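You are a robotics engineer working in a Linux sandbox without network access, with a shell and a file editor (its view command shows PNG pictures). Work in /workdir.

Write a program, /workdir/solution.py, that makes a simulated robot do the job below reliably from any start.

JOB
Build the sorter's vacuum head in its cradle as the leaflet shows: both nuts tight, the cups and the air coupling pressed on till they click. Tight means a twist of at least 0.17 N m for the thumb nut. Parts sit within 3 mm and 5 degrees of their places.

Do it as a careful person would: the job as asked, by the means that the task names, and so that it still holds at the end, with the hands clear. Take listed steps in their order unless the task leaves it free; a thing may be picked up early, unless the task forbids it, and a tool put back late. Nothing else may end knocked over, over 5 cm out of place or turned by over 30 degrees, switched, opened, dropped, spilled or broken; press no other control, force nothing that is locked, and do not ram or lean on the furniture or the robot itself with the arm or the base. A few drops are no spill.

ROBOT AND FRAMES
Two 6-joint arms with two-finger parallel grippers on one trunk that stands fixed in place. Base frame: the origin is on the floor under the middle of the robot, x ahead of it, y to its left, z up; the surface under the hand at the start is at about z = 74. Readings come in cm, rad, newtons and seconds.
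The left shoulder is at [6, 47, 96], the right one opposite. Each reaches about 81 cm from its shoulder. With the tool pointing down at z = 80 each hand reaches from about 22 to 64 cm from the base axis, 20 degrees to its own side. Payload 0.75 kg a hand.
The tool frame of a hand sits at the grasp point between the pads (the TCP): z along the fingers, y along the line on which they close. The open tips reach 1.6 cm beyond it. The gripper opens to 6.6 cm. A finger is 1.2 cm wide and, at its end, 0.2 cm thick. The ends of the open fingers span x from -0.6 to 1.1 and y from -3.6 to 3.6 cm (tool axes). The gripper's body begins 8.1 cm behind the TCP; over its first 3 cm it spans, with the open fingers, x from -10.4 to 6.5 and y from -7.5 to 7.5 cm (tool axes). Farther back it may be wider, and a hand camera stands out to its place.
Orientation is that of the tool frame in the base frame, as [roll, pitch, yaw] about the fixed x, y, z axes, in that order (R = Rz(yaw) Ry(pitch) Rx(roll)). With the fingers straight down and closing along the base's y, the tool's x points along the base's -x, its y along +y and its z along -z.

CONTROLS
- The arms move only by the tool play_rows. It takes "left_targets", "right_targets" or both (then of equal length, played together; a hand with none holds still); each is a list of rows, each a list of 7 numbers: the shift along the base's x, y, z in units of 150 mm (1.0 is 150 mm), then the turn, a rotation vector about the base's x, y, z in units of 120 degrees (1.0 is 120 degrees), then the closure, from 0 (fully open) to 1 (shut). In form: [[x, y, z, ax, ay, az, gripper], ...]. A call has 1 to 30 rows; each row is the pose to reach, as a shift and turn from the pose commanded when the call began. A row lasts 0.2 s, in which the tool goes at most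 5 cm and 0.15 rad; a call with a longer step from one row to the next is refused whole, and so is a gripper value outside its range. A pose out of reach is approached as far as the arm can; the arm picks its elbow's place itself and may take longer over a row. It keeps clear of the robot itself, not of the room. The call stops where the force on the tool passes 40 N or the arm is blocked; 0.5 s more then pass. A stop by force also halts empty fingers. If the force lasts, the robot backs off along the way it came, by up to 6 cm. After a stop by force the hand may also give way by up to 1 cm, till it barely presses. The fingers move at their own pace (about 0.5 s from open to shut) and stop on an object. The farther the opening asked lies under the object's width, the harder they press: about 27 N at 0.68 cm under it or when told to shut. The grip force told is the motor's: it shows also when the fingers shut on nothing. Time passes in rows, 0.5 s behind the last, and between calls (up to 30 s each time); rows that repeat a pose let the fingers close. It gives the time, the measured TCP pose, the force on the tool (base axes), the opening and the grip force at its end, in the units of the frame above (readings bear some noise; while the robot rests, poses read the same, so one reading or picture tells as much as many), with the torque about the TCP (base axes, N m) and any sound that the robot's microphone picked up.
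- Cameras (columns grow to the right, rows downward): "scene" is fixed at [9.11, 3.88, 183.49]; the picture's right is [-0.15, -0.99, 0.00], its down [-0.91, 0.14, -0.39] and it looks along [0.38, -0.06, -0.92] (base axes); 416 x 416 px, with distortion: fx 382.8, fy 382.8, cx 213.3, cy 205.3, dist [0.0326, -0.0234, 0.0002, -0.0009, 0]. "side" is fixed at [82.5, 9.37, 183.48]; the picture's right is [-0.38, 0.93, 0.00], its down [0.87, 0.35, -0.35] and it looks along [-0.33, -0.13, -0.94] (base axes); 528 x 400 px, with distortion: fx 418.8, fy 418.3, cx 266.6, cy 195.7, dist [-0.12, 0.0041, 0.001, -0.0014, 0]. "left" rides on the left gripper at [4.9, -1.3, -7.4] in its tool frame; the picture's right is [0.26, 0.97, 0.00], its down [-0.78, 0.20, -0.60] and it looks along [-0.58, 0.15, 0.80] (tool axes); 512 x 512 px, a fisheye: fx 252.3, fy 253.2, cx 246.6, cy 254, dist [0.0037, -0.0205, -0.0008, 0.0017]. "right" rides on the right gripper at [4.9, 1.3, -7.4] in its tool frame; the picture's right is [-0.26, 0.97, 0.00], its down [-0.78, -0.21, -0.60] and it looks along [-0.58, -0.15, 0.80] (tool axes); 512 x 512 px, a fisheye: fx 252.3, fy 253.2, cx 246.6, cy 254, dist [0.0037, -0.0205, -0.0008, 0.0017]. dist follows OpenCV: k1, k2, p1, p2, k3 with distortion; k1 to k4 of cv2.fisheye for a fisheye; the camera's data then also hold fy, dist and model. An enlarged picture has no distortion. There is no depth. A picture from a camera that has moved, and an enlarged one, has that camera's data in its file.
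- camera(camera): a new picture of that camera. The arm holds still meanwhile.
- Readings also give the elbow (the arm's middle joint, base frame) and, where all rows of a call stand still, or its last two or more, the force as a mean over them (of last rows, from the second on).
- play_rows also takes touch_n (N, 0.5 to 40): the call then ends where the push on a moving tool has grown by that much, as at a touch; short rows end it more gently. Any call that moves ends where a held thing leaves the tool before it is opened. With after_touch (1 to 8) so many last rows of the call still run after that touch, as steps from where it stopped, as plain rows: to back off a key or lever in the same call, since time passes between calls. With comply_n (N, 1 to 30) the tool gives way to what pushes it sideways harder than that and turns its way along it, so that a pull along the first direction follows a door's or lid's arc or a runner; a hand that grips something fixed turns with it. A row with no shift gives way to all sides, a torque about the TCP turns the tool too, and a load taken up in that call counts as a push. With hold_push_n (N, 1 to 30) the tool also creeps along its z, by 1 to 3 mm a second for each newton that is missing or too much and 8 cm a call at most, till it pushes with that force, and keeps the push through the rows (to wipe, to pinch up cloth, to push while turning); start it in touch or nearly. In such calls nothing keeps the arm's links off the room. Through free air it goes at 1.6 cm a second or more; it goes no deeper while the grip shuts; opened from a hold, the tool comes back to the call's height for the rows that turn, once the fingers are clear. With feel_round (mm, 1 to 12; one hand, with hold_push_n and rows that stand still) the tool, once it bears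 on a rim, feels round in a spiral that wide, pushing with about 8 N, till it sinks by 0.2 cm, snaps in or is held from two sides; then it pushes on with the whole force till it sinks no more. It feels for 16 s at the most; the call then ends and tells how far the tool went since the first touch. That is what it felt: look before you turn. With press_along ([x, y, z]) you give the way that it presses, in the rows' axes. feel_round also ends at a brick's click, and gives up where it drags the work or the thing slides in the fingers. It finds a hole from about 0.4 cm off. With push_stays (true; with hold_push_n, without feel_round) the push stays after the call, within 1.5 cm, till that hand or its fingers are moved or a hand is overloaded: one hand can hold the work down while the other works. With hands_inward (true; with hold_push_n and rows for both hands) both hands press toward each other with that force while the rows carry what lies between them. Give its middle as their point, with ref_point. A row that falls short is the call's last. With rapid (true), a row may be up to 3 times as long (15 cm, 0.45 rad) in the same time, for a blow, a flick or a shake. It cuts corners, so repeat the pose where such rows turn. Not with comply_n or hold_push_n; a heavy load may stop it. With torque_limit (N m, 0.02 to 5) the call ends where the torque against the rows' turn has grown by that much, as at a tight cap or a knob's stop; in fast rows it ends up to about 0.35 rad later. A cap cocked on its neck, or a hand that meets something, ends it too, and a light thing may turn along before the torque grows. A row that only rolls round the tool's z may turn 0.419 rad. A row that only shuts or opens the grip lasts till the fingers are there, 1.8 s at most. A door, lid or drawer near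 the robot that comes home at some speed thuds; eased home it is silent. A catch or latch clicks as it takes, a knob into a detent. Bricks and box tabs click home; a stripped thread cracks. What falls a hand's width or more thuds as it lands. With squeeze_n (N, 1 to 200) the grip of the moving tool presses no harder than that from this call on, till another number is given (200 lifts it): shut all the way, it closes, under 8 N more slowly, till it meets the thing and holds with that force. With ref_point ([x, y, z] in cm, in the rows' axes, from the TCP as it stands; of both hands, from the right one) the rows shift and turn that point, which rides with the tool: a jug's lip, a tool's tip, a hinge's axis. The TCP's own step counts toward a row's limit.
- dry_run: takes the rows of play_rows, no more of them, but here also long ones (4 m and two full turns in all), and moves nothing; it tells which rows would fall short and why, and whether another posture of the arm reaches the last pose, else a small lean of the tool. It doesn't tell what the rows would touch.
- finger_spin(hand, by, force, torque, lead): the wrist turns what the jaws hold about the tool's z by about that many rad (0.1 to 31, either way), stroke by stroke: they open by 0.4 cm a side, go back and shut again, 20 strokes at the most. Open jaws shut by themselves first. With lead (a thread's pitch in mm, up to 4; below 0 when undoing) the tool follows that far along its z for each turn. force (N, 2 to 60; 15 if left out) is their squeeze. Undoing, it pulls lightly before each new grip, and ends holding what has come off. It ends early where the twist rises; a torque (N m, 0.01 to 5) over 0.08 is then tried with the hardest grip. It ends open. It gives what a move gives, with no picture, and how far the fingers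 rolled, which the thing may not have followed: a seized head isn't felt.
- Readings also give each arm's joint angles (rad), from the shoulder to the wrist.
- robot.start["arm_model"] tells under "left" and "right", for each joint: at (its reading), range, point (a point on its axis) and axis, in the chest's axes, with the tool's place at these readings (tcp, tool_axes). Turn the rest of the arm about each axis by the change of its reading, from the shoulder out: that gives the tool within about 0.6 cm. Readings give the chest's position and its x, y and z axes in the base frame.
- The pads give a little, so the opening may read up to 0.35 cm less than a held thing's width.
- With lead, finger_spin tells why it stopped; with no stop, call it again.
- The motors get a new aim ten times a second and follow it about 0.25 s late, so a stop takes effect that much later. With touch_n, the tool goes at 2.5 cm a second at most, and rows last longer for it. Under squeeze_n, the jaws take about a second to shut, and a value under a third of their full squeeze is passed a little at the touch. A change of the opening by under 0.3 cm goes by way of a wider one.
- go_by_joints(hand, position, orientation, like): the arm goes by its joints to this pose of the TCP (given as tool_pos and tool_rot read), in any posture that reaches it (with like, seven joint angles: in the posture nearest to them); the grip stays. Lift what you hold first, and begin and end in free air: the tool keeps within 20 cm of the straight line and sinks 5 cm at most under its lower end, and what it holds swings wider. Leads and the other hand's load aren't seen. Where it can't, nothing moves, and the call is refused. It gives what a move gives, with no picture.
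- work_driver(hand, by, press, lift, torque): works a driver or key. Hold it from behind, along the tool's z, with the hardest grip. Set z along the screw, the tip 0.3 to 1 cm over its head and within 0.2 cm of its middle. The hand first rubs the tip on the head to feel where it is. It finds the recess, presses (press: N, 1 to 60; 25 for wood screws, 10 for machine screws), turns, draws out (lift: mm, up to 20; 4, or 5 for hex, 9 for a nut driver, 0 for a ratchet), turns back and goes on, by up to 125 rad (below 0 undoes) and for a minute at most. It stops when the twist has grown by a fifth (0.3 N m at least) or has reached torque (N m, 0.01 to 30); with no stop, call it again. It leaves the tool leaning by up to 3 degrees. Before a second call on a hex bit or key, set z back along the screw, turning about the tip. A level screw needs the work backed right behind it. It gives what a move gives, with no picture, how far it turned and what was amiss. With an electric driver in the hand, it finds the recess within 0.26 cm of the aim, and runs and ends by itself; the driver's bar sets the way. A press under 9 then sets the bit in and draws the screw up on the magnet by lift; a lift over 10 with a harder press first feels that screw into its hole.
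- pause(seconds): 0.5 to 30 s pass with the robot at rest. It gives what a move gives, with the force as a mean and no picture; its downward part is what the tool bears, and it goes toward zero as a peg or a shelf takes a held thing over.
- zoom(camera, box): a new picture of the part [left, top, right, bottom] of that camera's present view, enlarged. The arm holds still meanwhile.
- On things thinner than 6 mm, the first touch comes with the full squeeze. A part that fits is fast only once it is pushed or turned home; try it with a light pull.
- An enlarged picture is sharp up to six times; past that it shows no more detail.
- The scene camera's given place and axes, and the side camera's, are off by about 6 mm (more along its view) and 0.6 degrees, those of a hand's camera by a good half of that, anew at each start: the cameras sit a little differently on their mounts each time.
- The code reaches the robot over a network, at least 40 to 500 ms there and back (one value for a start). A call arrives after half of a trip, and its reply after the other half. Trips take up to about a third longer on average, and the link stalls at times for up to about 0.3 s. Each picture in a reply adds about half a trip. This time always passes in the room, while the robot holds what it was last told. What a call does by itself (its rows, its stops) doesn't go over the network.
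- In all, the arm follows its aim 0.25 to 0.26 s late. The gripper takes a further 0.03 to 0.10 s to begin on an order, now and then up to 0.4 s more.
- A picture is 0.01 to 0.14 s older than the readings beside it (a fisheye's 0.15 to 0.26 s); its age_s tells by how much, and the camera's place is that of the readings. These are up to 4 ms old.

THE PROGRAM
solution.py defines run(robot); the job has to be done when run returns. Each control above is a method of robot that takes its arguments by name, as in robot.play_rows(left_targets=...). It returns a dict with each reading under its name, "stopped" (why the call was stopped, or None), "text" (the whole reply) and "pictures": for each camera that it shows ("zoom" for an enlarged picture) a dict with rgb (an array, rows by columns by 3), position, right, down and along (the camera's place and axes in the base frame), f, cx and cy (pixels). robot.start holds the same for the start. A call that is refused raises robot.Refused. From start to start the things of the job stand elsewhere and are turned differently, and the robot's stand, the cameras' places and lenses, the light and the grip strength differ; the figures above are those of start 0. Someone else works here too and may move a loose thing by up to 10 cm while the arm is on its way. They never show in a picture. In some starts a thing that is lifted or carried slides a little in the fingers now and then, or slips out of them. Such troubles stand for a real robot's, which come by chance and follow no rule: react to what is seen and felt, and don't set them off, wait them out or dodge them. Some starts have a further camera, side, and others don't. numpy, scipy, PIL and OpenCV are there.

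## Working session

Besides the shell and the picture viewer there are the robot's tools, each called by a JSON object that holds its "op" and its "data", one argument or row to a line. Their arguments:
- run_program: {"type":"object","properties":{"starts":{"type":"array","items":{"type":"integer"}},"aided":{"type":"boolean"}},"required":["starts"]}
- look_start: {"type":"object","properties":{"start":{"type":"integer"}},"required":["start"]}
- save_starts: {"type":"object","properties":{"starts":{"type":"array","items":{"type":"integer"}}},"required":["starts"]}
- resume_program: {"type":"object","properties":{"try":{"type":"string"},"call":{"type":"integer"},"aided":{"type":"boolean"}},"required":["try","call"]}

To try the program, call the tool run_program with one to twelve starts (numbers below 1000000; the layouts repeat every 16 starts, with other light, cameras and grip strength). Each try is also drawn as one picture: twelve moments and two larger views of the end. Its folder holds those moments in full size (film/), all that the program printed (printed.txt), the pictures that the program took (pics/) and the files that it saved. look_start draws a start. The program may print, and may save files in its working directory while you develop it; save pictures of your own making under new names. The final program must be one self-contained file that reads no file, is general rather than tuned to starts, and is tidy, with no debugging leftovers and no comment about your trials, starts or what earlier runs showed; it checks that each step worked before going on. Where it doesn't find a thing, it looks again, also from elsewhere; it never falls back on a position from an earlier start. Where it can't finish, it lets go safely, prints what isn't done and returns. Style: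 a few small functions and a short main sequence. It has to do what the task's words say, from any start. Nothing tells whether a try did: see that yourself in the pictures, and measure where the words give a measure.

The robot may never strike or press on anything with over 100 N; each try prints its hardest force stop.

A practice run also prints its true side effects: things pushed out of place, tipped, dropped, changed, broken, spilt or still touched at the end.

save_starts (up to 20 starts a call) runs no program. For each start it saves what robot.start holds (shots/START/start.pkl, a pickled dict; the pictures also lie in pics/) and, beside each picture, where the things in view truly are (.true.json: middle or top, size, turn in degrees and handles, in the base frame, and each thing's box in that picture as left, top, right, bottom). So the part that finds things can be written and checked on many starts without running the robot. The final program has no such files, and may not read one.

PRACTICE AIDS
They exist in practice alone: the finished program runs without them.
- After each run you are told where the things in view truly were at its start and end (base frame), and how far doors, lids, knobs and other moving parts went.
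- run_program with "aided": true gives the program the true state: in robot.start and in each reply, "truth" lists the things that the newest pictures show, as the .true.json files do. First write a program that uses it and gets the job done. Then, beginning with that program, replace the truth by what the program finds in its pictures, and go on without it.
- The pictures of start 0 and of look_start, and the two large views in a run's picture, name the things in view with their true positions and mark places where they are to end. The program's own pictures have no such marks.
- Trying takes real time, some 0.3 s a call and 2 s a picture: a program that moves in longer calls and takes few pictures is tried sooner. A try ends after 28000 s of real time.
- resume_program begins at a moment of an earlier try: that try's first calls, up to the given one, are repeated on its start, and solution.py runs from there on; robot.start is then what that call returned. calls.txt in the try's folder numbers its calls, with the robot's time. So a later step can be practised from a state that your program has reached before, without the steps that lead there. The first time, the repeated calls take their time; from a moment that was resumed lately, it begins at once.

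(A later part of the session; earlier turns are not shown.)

View /workdir/start0/pics/000_scene.png

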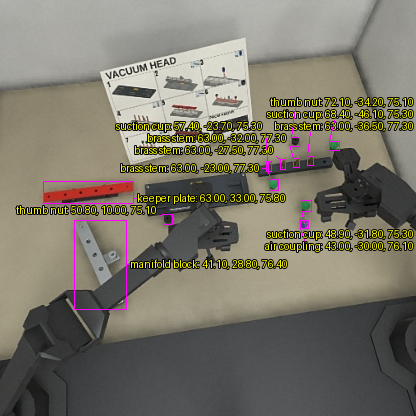

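```bash
cd /workdir && ls; ls runs | tail -20; cat lg.sh; cat lay.txt | cut -c1-260
```

```text
__pycache__
arm.py
arm_v1.py
arm_v2.py
bot.py
build.sh
c1.py
c2.py
cal.pkl
cl.py
dbg.py
dev.py
e1.py
e2.py
e3.py
e4.py
exp10.py
exp11.py
f1.py
f2.py
f3.py
f4.py
final.sh
g1.py
g2.py
g3.py
g4.py
g5.py
g6.py
g7.py
g8.py
job.py
job0.py
k1.py
k2.py
kin.py
kin_old.py
lay.py
lay.txt
lg.sh
lib0.py
m1.py
mont.py
old_arm3.py
old_job1.py
old_see1.py
old_vis2.py
p1.py
p2.py
pics
plan.py
runs
see.py
shots
solution.py
start0
t1.py
t2.py
t3.py
t4.py
t5.py
t6.py
things.py
things_v1.py
vis.py
vis_old.py
vis_v1.py
w1.py
x1.py
x2.py
x3.py
x4.py
x5.py
x6.py
x7.py
x8.py
x9.py
021_start9
022_start12
022_start13
022_start14
022_start15
024_start0
024_start3
025_start0
025_start3
026_start0
026_start1
026_start2
027_start1
028_start1
029_start0
029_start1
029_start2
029_start3
029_start4
029_start5
#!/bin/bash
# lg.sh run from to [grep -v pattern]
awk -v a=$2 -v b=$3 '$1>=a && $1<=b' runs/$1/log.txt | grep -v "${4:- found \|   base\| sight \|heard snap$}" | cut -c1-${W:-190}
start 0 ['scene', 'right', 'left', 'side'] [35.12, 1.88, 95.46] [36.65, -31.53, 99.05] [-0.0, -0.01, 95.99] [1.0, -0.0004, 0.0]
  scene [  9.11   3.88 183.49] 382.8 (416, 416, 3) side [ 82.5    9.37 183.48] 252.3 246.6 254.0 (512, 512, 3)
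     air coupling [43.0, -30.0, 76.1] [1.8, 1.8, 4.3] 42.0
     brass stem [63.0, -36.5, 77.3] [1.2, 1.2, 5.8] -90.0
     brass stem [63.0, -32.0, 77.3] [1.2, 1.2, 5.8] -90.0
     brass stem [63.0, -27.5, 77.3] [1.2, 1.2, 5.8] -90.0
     brass stem [63.0, -23.0, 77.3] [1.2, 1.2, 5.8] -90.0
     keeper plate [63.0, 33.0, 75.8] [27.0, 3.0, 0.5] -90.0
     manifold block [41.1, 28.8, 76.4] [27.0, 7.6, 4.8] -159.0
     suction cup [42.6, -8.8, 75.3] [2.9, 2.9, 2.6] -57.0
     suction cup [48.9, -31.8, 75.3] [2.9, 2.9, 2.6] -180.0
     suction cup [57.4, -23.7, 75.3] [2.9, 2.9, 2.6] 107.0
     suction cup [68.4, -46.1, 75.3] [2.9, 2.9, 2.6] 12.0
     thumb nut [50.8, 10.0, 75.1] [2.5, 2.5, 2.2] 170.0
     thumb nut [72.1, -34.2, 75.1] [2.5, 2.5, 2.2] 6.0
start 1 ['scene', 'right', 'left', 'side'] [35.07, 2.82, 100.08] [33.94, -24.47, 105.92] [0.01, 0.0, 96.01] [1.0, -0.0004, 0.0]
  scene [ 26.65  14.21 188.91] 422.6 (416, 416, 3) side [ 89.12  20.   217.34] 252.3 246.6 254.0 (512, 512, 3)
     air coupling [31.7, -29.0, 76.1] [1.8, 1.8, 4.3] 118.0
     brass stem [63.0, -36.5, 77.3] [1.2, 1.2, 5.8] -90.0
     brass stem [63.0, -32.0, 77.3] [1.2, 1.2, 5.8] -90.0
     brass stem [63.0, -27.5, 77.3] [1.2, 1.2, 5.8] -90.0
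     brass stem [63.0, -23.0, 77.3] [1.2, 1.2, 5.8] -90.0
     keeper plate [63.0, 33.0, 75.8] [27.0, 3.0, 0.5] -90.0
     manifold block [38.5, 10.1, 76.4] [27.0, 7.6, 4.8] -155.0
     suction cup [48.8, -10.1, 75.3] [2.9, 2.9, 2.6] -94.0
     suction cup [60.0, -47.9, 75.3] [2.9, 2.9, 2.6] -33.0
     suction cup [67.9, -15.8, 75.3] [2.9, 2.9, 2.6] -117.0
     suction cup [72.5, -28.1, 75.3] [2.9, 2.9, 2.6] -12.0
     thumb nut [41.8, -21.5, 75.1] [2.5, 2.5, 2.2] -39.0
     thumb nut [42.4, -10.4, 75.1] [2.5, 2.5, 2.2] -20.0
start 2 ['scene', 'right', 'left', 'side'] [28.02, 7.2, 107.95] [40.41, -33.33, 97.83] [0.01, -0.01, 96.0] [1.0, 0.0, 0.0]
  scene [ 14.82 -37.42 217.24] 561.4 (416, 416, 3) side [ 79.63 -10.31 183.6 ] 252.3 246.6 254.0 (512, 512, 3)
     air coupling [56.2, -25.2, 76.1] [1.8, 1.8, 4.3] 108.0
     brass stem [63.0, -36.5, 77.3] [1.2, 1.2, 5.8] -90.0
     brass stem [63.0, -32.0, 77.3] [1.2, 1.2, 5.8] -90.0
     brass stem [63.0, -27.5, 77.3] [1.2, 1.2, 5.8] -90.0
     brass stem [63.0, -23.0, 77.3] [1.2, 1.2, 5.8] -90.0
     keeper plate [63.0, 33.0, 75.8] [27.0, 3.0, 0.5] -90.0
     manifold block [47.0, 9.8, 76.4] [27.0, 7.6, 4.8] -110.0
     suction cup [38.0, -9.0, 75.3] [2.9, 2.9, 2.6] -85.0
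     suction cup [38.9, -26.4, 75.3] [2.9, 2.9, 2.6] 99.0
     suction cup [42.4, -18.0, 75.3] [2.9, 2.9, 2.6] 173.0
     suction cup [44.8, -44.4, 75.3] [2.9, 2.9, 2.6] -17.0
     thumb nut [55.3, -45.4, 75.1] [2.5, 2.5, 2.2] 47.0
     thumb nut [56.3, -19.9, 75.1] [2.5, 2.5, 2.2] -180.0
start 3 ['scene', 'right', 'left', 'side'] [34.76, 5.88, 102.65] [34.1, -34.1, 108.68] [-0.01, -0.01, 95.99] [1.0, 0.0, 0.0]
  scene [ 25.26  -4.71 190.72] 384.6 (416, 416, 3) side [ 82.91 -47.33 172.95] 252.3 246.6 254.0 (512, 512, 3)
     air coupling [63.6, -49.9, 76.1] [1.8, 1.8, 4.3] 63.0
     brass stem [63.0, -36.5, 77.3] [1.2, 1.2, 5.8] -90.0
     brass stem [63.0, -32.0, 77.3] [1.2, 1.2, 5.8] -90.0
     brass stem [63.0, -27.5, 77.3] [1.2, 1.2, 5.8] -90.0
     brass stem [63.0, -23.0, 77.3] [1.2, 1.2, 5.8] -90.0
     keeper plate [63.0, 33.0, 75.8] [27.0, 3.0, 0.5] -90.0
     manifold block [42.4, 31.0, 76.4] [27.0, 7.6, 4.8] -66.0
     suction cup [42.4, -5.2, 75.3] [2.9, 2.9, 2.6] 123.0
     suction cup [51.1, -1.8, 75.3] [2.9, 2.9, 2.6] -162.0
     suction cup [55.3, -42.3, 75.3] [2.9, 2.9, 2.6] 101.0
     suction cup [69.0, -16.0, 75.3] [2.9, 2.9, 2.6] -117.0
     thumb nut [44.5, -42.0, 75.1] [2.5, 2.5, 2.2] -74.0
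     thumb nut [55.6, -31.5, 75.1] [2.5, 2.5, 2.2] -156.0
start 4 ['scene', 'right', 'left', 'side'] [27.97, 7.03, 106.35] [36.88, -19.51, 99.76] [0.0, -0.0, 96.0] [1.0, -0.0004, 0.0]
  scene [ 10.02   0.66 218.67] 554.4 (416, 416, 3) side [ 63.38 -14.8  184.91] 252.3 246.6 254.0 (512, 512, 3)
     air coupling [56.0, -30.8, 76.1] [1.8, 1.8, 4.3] 78.0
     brass stem [63.0, -36.5, 77.3] [1.2, 1.2, 5.8] -90.0
     brass stem [63.0, -32.0, 77.3] [1.2, 1.2, 5.8] -90.0
     brass stem [63.0, -27.5, 77.3] [1.2, 1.2, 5.8] -90.0
     brass stem [63.0, -23.0, 77.3] [1.2, 1.2, 5.8] -90.0
     keeper plate [63.0, 33.0, 75.8] [27.0, 3.0, 0.5] -90.0
     manifold block [44.0, 20.1, 76.4] [27.0, 7.6, 4.8] -160.0
     suction cup [42.0, -12.6, 75.3] [2.9, 2.9, 2.6] -170.0
     suction cup [44.5, -40.3, 75.3] [2.9, 2.9, 2.6] 83.0
     suction cup [46.5, -1.4, 75.3] [2.9, 2.9, 2.6] -42.0
     suction cup [51.8, -7.1, 75.3] [2.9, 2.9, 2.6] 40.0
     thumb nut [37.7, -28.7, 75.1] [2.5, 2.5, 2.2] -159.0
     thumb nut [51.8, -35.8, 75.1] [2.5, 2.5, 2.2] 129.0
start 5 ['scene', 'right', 'left', 'side'] [34.83, 5.49, 101.83] [37.42, -29.52, 104.96] [0.0, 0.01, 96.0] [1.0, -0.0004, 0.0]
  scene [ 16.37  13.97 184.06] 364.5 (416, 416, 3) side [ 57.61 -31.69 184.04] 252.3 246.6 254.0 (512, 512, 3)
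     air coupling [55.4, -43.4, 76.1] [1.8, 1.8, 4.3] 148.0
     brass stem [63.0, -36.5, 77.3] [1.2, 1.2, 5.8] -90.0
     brass stem [63.0, -32.0, 77.3] [1.2, 1.2, 5.8] -90.0
     brass stem [63.0, -27.5, 77.3] [1.2, 1.2, 5.8] -90.0
     brass stem [63.0, -23.0, 77.3] [1.2, 1.2, 5.8] -90.0
     keeper plate [63.0, 33.0, 75.8] [27.0, 3.0, 0.5] -90.0
     manifold block [41.5, 30.0, 76.4] [27.0, 7.6, 4.8] 61.0
     suction cup [40.8, -10.7, 75.3] [2.9, 2.9, 2.6] 96.0
     suction cup [41.7, -45.2, 75.3] [2.9, 2.9, 2.6] -107.0
     suction cup [48.1, -19.4, 75.3] [2.9, 2.9, 2.6] -18.0
     suction cup [49.7, -33.8, 75.3] [2.9, 2.9, 2.6] -75.0
     thumb nut [46.1, -40.0, 75.1] [2.5, 2.5, 2.2] -41.0
     thumb nut [46.1, -13.1, 75.1] [2.5, 2.5, 2.2] 159.0
start 6 ['scene', 'right', 'left', 'side'] [34.99, 3.91, 98.83] [37.06, -36.6, 99.71] [0.02, -0.0, 96.01] [1.0, 0.0, 0.0]
  scene [ 29.01 -38.15 183.55] 416.4 (416, 416, 3) side [ -6.1   18.34 215.68] 252.3 246.6 254.0 (512, 512, 3)
     air coupling [64.5, -47.0, 74.9] [1.8, 1.8, 4.3] -176.0
     brass stem [63.0, -36.5, 77.3] [1.2, 1.2, 5.8] -90.0
     brass stem [63.0, -32.0, 77.3] [1.2, 1.2, 5.8] -90.0
     brass stem [63.0, -27.5, 77.3] [1.2, 1.2, 5.8] -90.0
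     brass stem [63.0, -23.0, 77.3] [1.2, 1.2, 5.8] -90.0
     keeper plate [63.0, 33.0, 75.8] [27.0, 3.0, 0.5] -90.0
     manifold block [42.3, 18.1, 76.4] [27.0, 7.6, 4.8] 73.0
     suction cup [33.2, -24.7, 75.3] [2.9, 2.9, 2.6] -83.0
     suction cup [50.1, -23.0, 75.3] [2.9, 2.9, 2.6] -25.0
     suction cup [50.4, -10.0, 75.3] [2.9, 2.9, 2.6] -132.0
     suction cup [72.6, -27.3, 75.3] [2.9, 2.9, 2.6] -110.0
     thumb nut [54.6, -42.3, 75.1] [2.5, 2.5, 2.2] 77.0
     thumb nut [69.8, -18.5, 75.1] [2.5, 2.5, 2.2] -6.0
start 7 ['scene', 'right', 'left', 'side'] [27.61, 8.44, 108.2] [34.06, -24.17, 107.07] [-0.01, 0.01, 96.02] [1.0, -0.0004, 0.0]
  scene [ 16.66  29.58 181.04] 374.3 (416, 416, 3) side [ 89.86  30.66 213.31] 252.3 246.6 254.0 (512, 512, 3)
     air coupling [48.1, -23.1, 76.1] [1.8, 1.8, 4.3] 44.0
     brass stem [63.0, -36.5, 77.3] [1.2, 1.2, 5.8] -90.0
     brass stem [63.0, -32.0, 77.3] [1.2, 1.2, 5.8] -90.0
     brass stem [63.0, -27.5, 77.3] [1.2, 1.2, 5.8] -90.0
     brass stem [63.0, -23.0, 77.3] [1.2, 1.2, 5.8] -90.0
     keeper plate [63.0, 33.0, 75.8] [27.0, 3.0, 0.5] -90.0
     manifold block [43.3, 42.9, 76.4] [27.0, 7.6, 4.8] -40.0
     suction cup [39.1, -40.0, 75.3] [2.9, 2.9, 2.6] 170.0
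     suction cup [52.0, -1.0, 75.3] [2.9, 2.9, 2.6] 102.0
     suction cup [54.6, -35.4, 75.3] [2.9, 2.9, 2.6] 134.0
     suction cup [68.2, -16.5, 75.3] [2.9, 2.9, 2.6] -124.0
     thumb nut [49.9, -27.8, 75.1] [2.5, 2.5, 2.2] 2.0
     thumb nut [50.6, -6.4, 75.1] [2.5, 2.5, 2.2] 89.0
start 8 ['scene', 'right', 'left', 'side'] [34.35, 7.93, 102.81] [32.69, -26.06, 104.22] [-0.01, -0.01, 96.0] [1.0, -0.0004, 0.0]
  scene [ 11.47 -25.19 223.34] 534.4 (416, 416, 3) side [ 74.73 -12.13 190.21] 252.3 246.6 254.0 (512, 512, 3)
     air coupling [45.7, -32.9, 76.1] [1.8, 1.8, 4.3] -176.0
     brass stem [63.0, -36.5, 77.3] [1.2, 1.2, 5.8] -90.0
     brass stem [63.0, -32.0, 77.3] [1.2, 1.2, 5.8] -90.0
     brass stem [63.0, -27.5, 77.3] [1.2, 1.2, 5.8] -90.0
     brass stem [63.0, -23.0, 77.3] [1.2, 1.2, 5.8] -90.0
     keeper plate [63.0, 33.0, 75.8] [27.0, 3.0, 0.5] -90.0
     manifold block [41.1, 41.1, 76.4] [27.0, 7.6, 4.8] -115.0
     suction cup [40.3, -10.3, 75.3] [2.9, 2.9, 2.6] -46.0
     suction cup [43.7, -46.8, 75.3] [2.9, 2.9, 2.6] -179.0
     suction cup [48.8, -9.3, 75.3] [2.9, 2.9, 2.6] 112.0
     suction cup [70.3, -14.9, 75.3] [2.9, 2.9, 2.6] 39.0
     thumb nut [46.1, -39.0, 75.1] [2.5, 2.5, 2.2] -25.0
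     thumb nut [67.8, -36.8, 75.1] [2.5, 2.5, 2.2] 169.0
start 9 ['scene', 'right', 'left', 'side'] [34.93, 4.62, 102.58] [35.36, -22.26, 106.0] [0.01, 0.01, 95.97] [1.0, -0.0004, 0.0]
  scene [  7.56 -25.89 214.38] 539.0 (416, 416, 3) side [ 73.28 -12.83 181.67] 252.3 246.6 254.0 (512, 512, 3)
     air coupling [75.2, -27.3, 76.1] [1.8, 1.8, 4.3] 165.0
     brass stem [63.0, -36.5, 77.3] [1.2, 1.2, 5.8] -90.0
     brass stem [63.0, -32.0, 77.3] [1.2, 1.2, 5.8] -90.0
     brass stem [63.0, -27.5, 77.3] [1.2, 1.2, 5.8] -90.0
     brass stem [63.0, -23.0, 77.3] [1.2, 1.2, 5.8] -90.0
     keeper plate [63.0, 33.0, 75.8] [27.0, 3.0, 0.5] -90.0
     manifold block [44.5, 35.7, 76.4] [27.0, 7.6, 4.8] 111.0
     suction cup [35.5, -6.2, 75.3] [2.9, 2.9, 2.6] 61.0
     suction cup [41.6, -41.1, 75.3] [2.9, 2.9, 2.6] 59.0
     suction cup [46.8, -3.7, 75.3] [2.9, 2.9, 2.6] 88.0
     suction cup [53.2, -35.3, 75.3] [2.9, 2.9, 2.6] -106.0
     thumb nut [53.4, -29.1, 75.1] [2.5, 2.5, 2.2] -128.0
     thumb nut [68.7, -30.8, 75.1] [2.5, 2.5, 2.2] -141.0
start 10 ['scene', 'right', 'left', 'side'] [35.15, 1.03, 95.5] [41.57, -29.27, 101.01] [-0.0, -0.0, 96.0] [1.0, -0.0004, 0.0]
  scene [  9.33  38.7  212.75] 522.9 (416, 416, 3) side [ 77.87 -11.   180.41] 252.3 246.6 254.0 (512, 512, 3)
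     air coupling [42.5, -39.0, 76.1] [1.8, 1.8, 4.3] 16.0
     brass stem [63.0, -36.5, 77.3] [1.2, 1.2, 5.8] -90.0
     brass stem [63.0, -32.0, 77.3] [1.2, 1.2, 5.8] -90.0
     brass stem [63.0, -27.5, 77.3] [1.2, 1.2, 5.8] -90.0
     brass stem [63.0, -23.0, 77.3] [1.2, 1.2, 5.8] -90.0
     keeper plate [63.0, 33.0, 75.8] [27.0, 3.0, 0.5] -90.0
     leaflet [77.6, 6.1, 87.3] [42.0, 19.3, 26.5] -92.0
     manifold block [43.7, 28.2, 76.4] [27.0, 7.6, 4.8] -86.0
     suction cup [36.2, -15.4, 75.3] [2.9, 2.9, 2.6] 95.0
     suction cup [40.6, -4.5, 75.3] [2.9, 2.9, 2.6] 146.0
     suction cup [50.7, 2.2, 75.3] [2.9, 2.9, 2.6] 87.0
     suction cup [53.3, -24.9, 75.3] [2.9, 2.9, 2.6] -172.0
     thumb nut [46.8, -2.7, 75.1] [2.5, 2.5, 2.2] -95.0
     thumb nut [75.8, -27.8, 75.1] [2.5, 2.5, 2.2] -164.0
start 11 ['scene', 'right', 'left', 'side'] [27.96, 7.32, 107.74] [41.71, -27.82, 102.38] [-0.0, -0.01, 96.0] [1.0, -0.0004, 0.0]
  scene [ 14.63  32.19 217.25] 561.4 (416, 416, 3) side [ 59.37   0.33 188.53] 252.3 246.6 254.0 (512, 512, 3)
     air coupling [46.9, -8.3, 76.1] [1.8, 1.8, 4.3] -12.0
     brass stem [63.0, -36.5, 77.3] [1.2, 1.2, 5.8] -90.0
     brass stem [63.0, -32.0, 77.3] [1.2, 1.2, 5.8] -90.0
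     brass stem [63.0, -27.5, 77.3] [1.2, 1.2, 5.8] -90.0
     brass stem [63.0, -23.0, 77.3] [1.2, 1.2, 5.8] -90.0
     keeper plate [63.0, 33.0, 75.8] [27.0, 3.0, 0.5] -90.0
     manifold block [41.1, 28.7, 76.4] [27.0, 7.6, 4.8] 134.0
     suction cup [40.0, -16.9, 75.3] [2.9, 2.9, 2.6] -156.0
     suction cup [42.1, 3.9, 75.3] [2.9, 2.9, 2.6] 33.0
     suction cup [56.8, -19.2, 75.3] [2.9, 2.9, 2.6] -36.0
     suction cup [68.3, -32.7, 75.3] [2.9, 2.9, 2.6] -43.0
     thumb nut [32.8, -22.2, 75.1] [2.5, 2.5, 2.2] 40.0
     thumb nut [74.9, -36.2, 75.1] [2.5, 2.5, 2.2] 114.0
start 12 ['scene', 'right', 'left', 'side'] [28.3, 5.46, 106.69] [39.31, -25.86, 104.85] [-0.0, 0.0, 96.0] [1.0, -0.0004, 0.0]
  scene [ 73.66 -18.05 188.82] 358.9 (416, 416, 3) side [ 12.53   3.96 188.85] 252.3 246.6 254.0 (512, 512, 3)
     air coupling [58.4, -19.1, 76.1] [1.8, 1.8, 4.3] 110.0
     brass stem [63.0, -36.5, 77.3] [1.2, 1.2, 5.8] -90.0
     brass stem [63.0, -32.0, 77.3] [1.2, 1.2, 5.8] -90.0
     brass stem [63.0, -27.5, 77.3] [1.2, 1.2, 5.8] -90.0
     brass stem [63.0, -23.0, 77.3] [1.2, 1.2, 5.8] -90.0
     keeper plate [63.0, 33.0, 75.8] [27.0, 3.0, 0.5] -90.0
     manifold block [38.8, 40.4, 76.4] [27.0, 7.6, 4.8] 24.0
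     suction cup [44.5, -36.9, 75.3] [2.9, 2.9, 2.6] -28.0
     suction cup [52.2, -32.8, 75.3] [2.9, 2.9, 2.6] 84.0
     suction cup [72.9, -40.6, 75.3] [2.9, 2.9, 2.6] 78.0
     suction cup [73.7, -47.1, 75.3] [2.9, 2.9, 2.6] -66.0
     thumb nut [45.1, -8.4, 75.1] [2.5, 2.5, 2.2] 136.0
     thumb nut [54.3, -25.9, 75.1] [2.5, 2.5, 2.2] -144.0
start 13 ['scene', 'right', 'left', 'side'] [28.78, 0.24, 104.64] [37.37, -33.67, 103.45] [-0.02, -0.02, 96.0] [1.0, 0.0, 0.0]
  scene [-12.41  -1.02 150.18] 197.0 (416, 416, 3) side [ 53.19 -13.82 191.56] 252.3 246.6 254.0 (512, 512, 3)
     air coupling [47.7, -12.1, 76.1] [1.8, 1.8, 4.3] -100.0
     brass stem [63.0, -36.5, 77.3] [1.2, 1.2, 5.8] -90.0
     brass stem [63.0, -32.0, 77.3] [1.2, 1.2, 5.8] -90.0
     brass stem [63.0, -27.5, 77.3] [1.2, 1.2, 5.8] -90.0
     keeper plate [63.0, 33.0, 75.8] [27.0, 3.0, 0.5] -90.0
     manifold block [42.1, 20.3, 76.4] [27.0, 7.6, 4.8] 4.0
     suction cup [38.4, -47.8, 75.3] [2.9, 2.9, 2.6] -23.0
     suction cup [40.0, -21.7, 75.3] [2.9, 2.9, 2.6] -165.0
     suction cup [49.0, -46.2, 75.3] [2.9, 2.9, 2.6] -165.0
     suction cup [58.6, -45.2, 75.3] [2.9, 2.9, 2.6] 58.0
     thumb nut [50.7, -37.1, 75.1] [2.5, 2.5, 2.2] -31.0
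     thumb nut [55.8, -35.1, 75.1] [2.5, 2.5, 2.2] -23.0
start 14 ['scene', 'right', 'left', 'side'] [35.15, -0.09, 95.52] [33.39, -33.66, 102.51] [0.01, -0.01, 96.01] [1.0, -0.0004, 0.0]
  scene [ -6.07 -19.19 218.11] 506.7 (416, 416, 3) side [ 69.25   7.91 188.75] 252.3 246.6 254.0 (512, 512, 3)
     air coupling [38.5, -11.2, 76.1] [1.8, 1.8, 4.3] 47.0
     brass stem [63.0, -36.5, 77.3] [1.2, 1.2, 5.8] -90.0
     brass stem [63.0, -32.0, 77.3] [1.2, 1.2, 5.8] -90.0
     brass stem [63.0, -27.5, 77.3] [1.2, 1.2, 5.8] -90.0
     brass stem [63.0, -23.0, 77.3] [1.2, 1.2, 5.8] -90.0
     keeper plate [63.0, 33.0, 75.8] [27.0, 3.0, 0.5] -90.0
     manifold block [39.6, 22.7, 76.4] [27.0, 7.6, 4.8] -136.0
     suction cup [36.9, -39.2, 75.3] [2.9, 2.9, 2.6] 80.0
     suction cup [40.6, 6.9, 75.3] [2.9, 2.9, 2.6] -76.0
     suction cup [45.7, -48.5, 75.3] [2.9, 2.9, 2.6] 15.0
     suction cup [65.0, -13.7, 75.3] [2.9, 2.9, 2.6] -78.0
     thumb nut [45.3, -38.1, 75.1] [2.5, 2.5, 2.2] -73.0
     thumb nut [47.3, -11.5, 75.1] [2.5, 2.5, 2.2] -161.0
start 15 ['scene', 'right', 'left', 'side'] [35.13, 1.04, 95.42] [34.1, -24.13, 103.98] [-0.01, -0.0, 96.01] [1.0, -0.0004, 0.0]
  scene [ 34.65  10.84 224.15] 496.0 (416, 416, 3) side [-1.3000e-01 -5.5320e+01  1.5824e+02] 252.3 246.6 254.0 (512, 512, 3)
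     air coupling [48.3, -30.7, 76.1] [1.8, 1.8, 4.3] 37.0
     brass stem [63.0, -36.5, 77.3] [1.2, 1.2, 5.8] -90.0
     brass stem [63.0, -32.0, 77.3] [1.2, 1.2, 5.8] -90.0
     brass stem [63.0, -27.5, 77.3] [1.2, 1.2, 5.8] -90.0
     brass stem [63.0, -23.0, 77.3] [1.2, 1.2, 5.8] -90.0
     keeper plate [63.0, 33.0, 75.8] [27.0, 3.0, 0.5] -90.0
     manifold block [37.8, 20.3, 76.4] [27.0, 7.6, 4.8] 78.0
     suction cup [34.8, -18.7, 75.3] [2.9, 2.9, 2.6] 26.0
     suction cup [48.9, -8.3, 75.3] [2.9, 2.9, 2.6] -128.0
     suction cup [65.1, -10.8, 75.3] [2.9, 2.9, 2.6] -42.0
     suction cup [74.2, -36.8, 75.3] [2.9, 2.9, 2.6] -5.0
     thumb nut [44.7, -41.1, 75.1] [2.5, 2.5, 2.2] -114.0
     thumb nut [48.9, 8.6, 75.1] [2.5, 2.5, 2.2] -87.0
```

```bash
cd /workdir; for s in 0 1 2 4 5; do echo "--- $s"; grep -n "== done" runs/029_start$s/log.txt | tr '\n' ';'; echo; done
```

```text
--- 0
25:  49   78 == done setup real 104;38:  71  125 == done block real 155;52:  98  178 == done coupling real 215;73: 133  239 == done stem real 290;86: 156  280 == done stem real 340;99: 180  323 == done stem real 387;120: 216  394 == done stem real 480;148: 265  491 == done keeper real 607;
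--- 1
25:  49   87 == done setup real 119;38:  71  147 == done block real 176;52:  97  206 == done coupling real 241;65: 122  262 == done stem real 302;78: 145  311 == done stem real 359;91: 169  361 == done stem real 411;122: 221  465 == done stem real 535;135: 246  520 == done keeper real 593;
--- 2
25:  48   74 == done setup real 99;38:  70  114 == done block real 145;52:  96  160 == done coupling real 196;85: 162  261 == done stem real 316;98: 185  303 == done stem real 360;111: 209  343 == done stem real 404;134: 250  417 == done stem real 492;147: 275  461 == done keeper real 543;
--- 4
25:  48   77 == done setup real 101;38:  70  125 == done block real 152;52:  96  174 == done coupling real 209;65: 120  220 == done stem real 264;86: 154  284 == done stem real 347;99: 178  328 == done stem real 390;112: 203  372 == done stem real 441;125: 228  420 == done keeper real 497;
--- 5
25:  48   72 == done setup real 97;38:  73  124 == done block real 160;67: 122  188 == done coupling real 242;105: 184  277 == done stem real 362;137: 249  370 == done stem real 471;150: 273  410 == done stem real 517;168: 306  461 == done stem real 577;181: 331  504 == done keeper real 624;
```

```bash
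cd /workdir && for s in 0 1 4 5; do echo "--- $s"; n=$(grep "== done keeper" runs/029_start$s/log.txt | awk '{print $1}'); W=170 ./lg.sh 029_start$s $n 2000 | head -30; done
```

```text
--- 0
 265  491 seated keeper 0.90 [0.05 -0.01 -0.20 | -1.5 0.1 0.0]
 265  491 == done keeper real 607
 265  491 route nut [51.1 10.1 74. ] left tilt 15 [-43.  53.  63.  13.  53. -49.] -> [57.2  11.9  78.73] [-34.  55.  50.  -2.  60.   7.] True 1.9
 268  506 inspect nut [0.01 0.06 -0.01 | 0.0 -0.0 0.0] 0.69^ 0.67^ 0.14L 0.21L 0.23U spot 0.79
 272  511 down l [-0.07 0.09 -0.06 | 0.0 0.1 -0.3] F [ 0 -1  2] w 3.9 
 273  512 shut l [-0.07 0.14 -0.17 | -0.1 -0.0 0.1] F [-4  3  4] w 2.35 
 279  525 line_up 0.34 [0.02 -0.02 -0.09 | 1.2 -0.3 -0.0]
 283  532 put l [0.10 0.10 -0.02 | 0.3 -0.1 0.3] F [-6  4  7] w 2.35 
 287  537 !! the nut has shifted in the fingers
 309  552 route nut [51.2 10.3 74. ] left tilt 15 [-42.  53.  64.  13.  53. -49.] -> [57.2  11.9  78.73] [-34.  55.  50.  -2.  60.   7.] True 1.9
 312  567 inspect nut [0.06 0.01 -0.00 | 0.0 -0.0 0.0] 0.62^ 0.59^ 0.14L 0.13L 0.26U spot 0.73
 316  573 down l [0.01 0.11 0.08 | 0.0 -0.0 -0.1] F [ 1 -1  3] w 3.9 
 317  574 shut l [0.04 0.14 0.06 | 0.1 -0.4 0.4] F [ 2 -2  4] w 2.33 
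 323  586 line_up 0.44 [-0.25 -0.09 -0.40 | 0.5 -0.5 -0.0]
 327  594 put l [-0.01 0.13 0.00 | 0.3 0.1 -0.1] F [-4  4  7] w 2.33 
 331  598 !! the nut has shifted in the fingers
 353  613 route nut [51.5 10.7 74. ] left tilt 15 [-42.  53.  64.  13.  53. -49.] -> [57.2  11.9  78.73] [-34.  55.  50.  -2.  60.   7.] True 1.9
 356  629 inspect nut [-0.23 -0.25 -0.01 | 0.0 -0.0 0.0] 0.72^ 0.71^ 0.14L 0.14L 0.20U spot 0.74
 360  634 down l [0.06 -0.05 0.13 | -0.4 -0.3 0.2] F [-2  1  2] w 3.9 
 361  636 shut l [0.06 -0.05 0.11 | -0.4 -0.3 0.3] F [-2  2  3] w 2.31 
 367  648 line_up 0.48 [-0.23 -0.12 -0.38 | 0.7 -0.6 -0.0]
 369  651 near l [-0.02 0.09 -0.00 | -0.1 -0.2 0.1] F [-11   0   1] w 2.31 
 371  655 pressed l [0.78 0.03 0.80 | -0.3 -2.1 0.1] F [13  1  1] w 2.28 
 375  657 line_up 0.47 [0.06 0.03 0.11 | 0.1 2.8 -0.0]
 377  661 near l [-0.34 0.08 -0.34 | -0.1 0.4 0.3] F [-10   0   3] w 2.28 
 379  665 pressed l [0.08 0.00 -0.20 | 0.2 -0.5 -0.3] F [ 4 -1  5] w 2.26 went: [0.06, -0.15, -1.1] / stopped in row 3 (left): SANK
 385  669 seated nut 0.52 [-0.01 0.02 -0.03 | 0.9 0.4 0.0]
 392  682 straddle l [-0.10 0.00 -0.48 | 0.1 0.1 -0.2] F [ 1 -1  2] w 3.46 
 394  688 stroke 0 twist 0.03 l [0.11 -0.02 -0.47 | -0.1 0.1 0.1] F [ 3 -2  0] w 2.08 
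 397  693 !! The vacuum head is not finished: the fingers missed the nut.
--- 1
 246  520 seated keeper 0.92 [-0.01 -0.08 -0.17 | 0.0 -0.1 -0.0]
 246  520 == done keeper real 593
 246  520 route nut [42.5 -9.6 74. ] left tilt 30 [-57.  62.  50.  -3.  39.   5.] -> [56.77 12.24 78.82] [-35.  44.  75.   5.  31.  -9.] True 2.1
 250  538 inspect nut [-0.12 -0.39 -0.05 | 0.1 0.0 0.0] 0.97^ 0.94^ 0.37L 0.44L 0.25U spot 0.85
 254  545 down l [-0.14 0.25 -0.47 | 0.6 0.4 0.0] F [-7 10  3] w 3.91 
 255  546 shut l [-0.09 0.14 -0.44 | 0.3 0.3 0.0] F [-1  2  1] w 2.39 
 261  560 line_up 0.27 [-0.00 0.03 -0.02 | 1.1 -1.4 -0.0]
 263  566 times {'go_by_joints': (19, 30), 'play_rows': (168, 458), 'zoom': (54, 72), 'camera': (22, 37)} real 637 cpu 38
--- 4
 228  420 seated keeper 0.90 [0.02 -0.02 -0.18 | -1.1 0.1 0.2]
 228  420 == done keeper real 497
 228  420 route nut [ 52.2 -35.9  74. ] right tilt 0 [13. 41. 87. -0. 53.  3.] -> [39.  0. 74.] [55. 61. 46. -0. 73.  5.] False 3.4
 232  436 inspect nut [-0.28 0.30 -0.01 | 0.0 -0.0 0.0] 0.81^ 0.78^ 0.20L 0.18L 0.19U spot 0.89
 236  442 down r [-0.22 -0.08 -0.13 | -0.3 0.5 0.0] F [-2 -1  3] w 3.88 
 237  443 shut r [-0.13 -0.00 -0.14 | -0.1 0.2 -0.1] F [ 0 -1  3] w 2.27 
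 241  451 put r [0.03 -0.06 -0.12 | -0.0 0.0 -0.0] F [0 2 2] w 2.27 
 245  456 route nut [39.  0. 74.] left tilt 15 [-54.  49.  72.  -2.  45.   7.] -> [57.09 12.04 78.85] [-34.  54.  51.  -2.  60.   7.] True 1.8
 250  472 inspect nut [0.22 -0.15 0.01 | 0.0 -0.0 -0.0] 0.80^ 0.77^ 0.21L 0.20L 0.10U spot 0.91
 254  477 down l [-0.12 0.02 -0.19 | 0.2 0.2 -0.2] F [-2  2  2] w 3.88 
 255  478 shut l [-0.13 0.05 -0.30 | 0.3 0.3 -0.2] F [-4  7  4] w 2.38 
 261  490 line_up 0.42 [-0.02 -0.00 0.01 | -0.3 -1.5 -0.0]
 263  494 times {'go_by_joints': (18, 22), 'play_rows': (172, 418), 'zoom': (51, 58), 'camera': (22, 32)} real 570 cpu 39
--- 5
 331  504 seated keeper 0.87 [-0.14 -0.04 -0.15 | -1.6 0.1 0.1]
 331  504 == done keeper real 624
 331  504 route nut [ 46.1 -12.9  74. ] left tilt 45 [-58.  67.  46.  14.  23. -19.] -> [56.93 12.26 78.83] [-21.  60.  50. -48.  69.  97.] True 3.7
 335  520 inspect nut [0.46 0.30 0.00 | -0.0 -0.0 -0.0] 0.82^ 0.78^ 0.36L 0.36L 0.24U spot 0.88
 339  525 down l [0.12 -0.04 0.27 | -0.2 -0.0 0.1] F [-4  6  2] w 3.9 
 340  526 shut l [0.18 -0.12 0.31 | -0.7 -0.4 0.0] F [-4  6  3] w 2.27 
 346  539 line_up 0.41 [0.34 0.09 0.16 | 0.2 -3.9 0.0]
 348  544 times {'go_by_joints': (19, 23), 'play_rows': (194, 473), 'zoom': (107, 81), 'camera': (28, 32)} real 669 cpu 59
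```

```bash
cd /workdir && ls runs/029_start0/*measure.jpg | tail -8; python mont.py /tmp/m.png 2 900 runs/029_start0/o0279_measure.jpg runs/029_start0/o0385_measure.jpg runs/029_start1/o0261_measure.jpg runs/029_start4/o0261_measure.jpg runs/029_start5/o0346_measure.jpg runs/029_start0/o0367_measure.jpg; cat mont.py
```

```text
runs/029_start0/o0247_measure.jpg
runs/029_start0/o0255_measure.jpg
runs/029_start0/o0265_measure.jpg
runs/029_start0/o0279_measure.jpg
runs/029_start0/o0323_measure.jpg
runs/029_start0/o0367_measure.jpg
runs/029_start0/o0375_measure.jpg
runs/029_start0/o0385_measure.jpg
import sys
from PIL import Image
def mont(files, out, cols=2, size=None):
    ims=[Image.open(f).convert('RGB') for f in files]
    if size: ims=[i.resize((size,int(i.height*size/i.width)),Image.LANCZOS) for i in ims]
    w=max(i.width for i in ims); h=max(i.height for i in ims)
    rows=(len(ims)+cols-1)//cols
    M=Image.new('RGB',(w*cols,h*rows))
    for k,i in enumerate(ims): M.paste(i,((k%cols)*w,(k//cols)*h))
    M.save(out)
if __name__=='__main__':
    mont(sys.argv[4:], sys.argv[1], int(sys.argv[2]), int(sys.argv[3]) or None)
```

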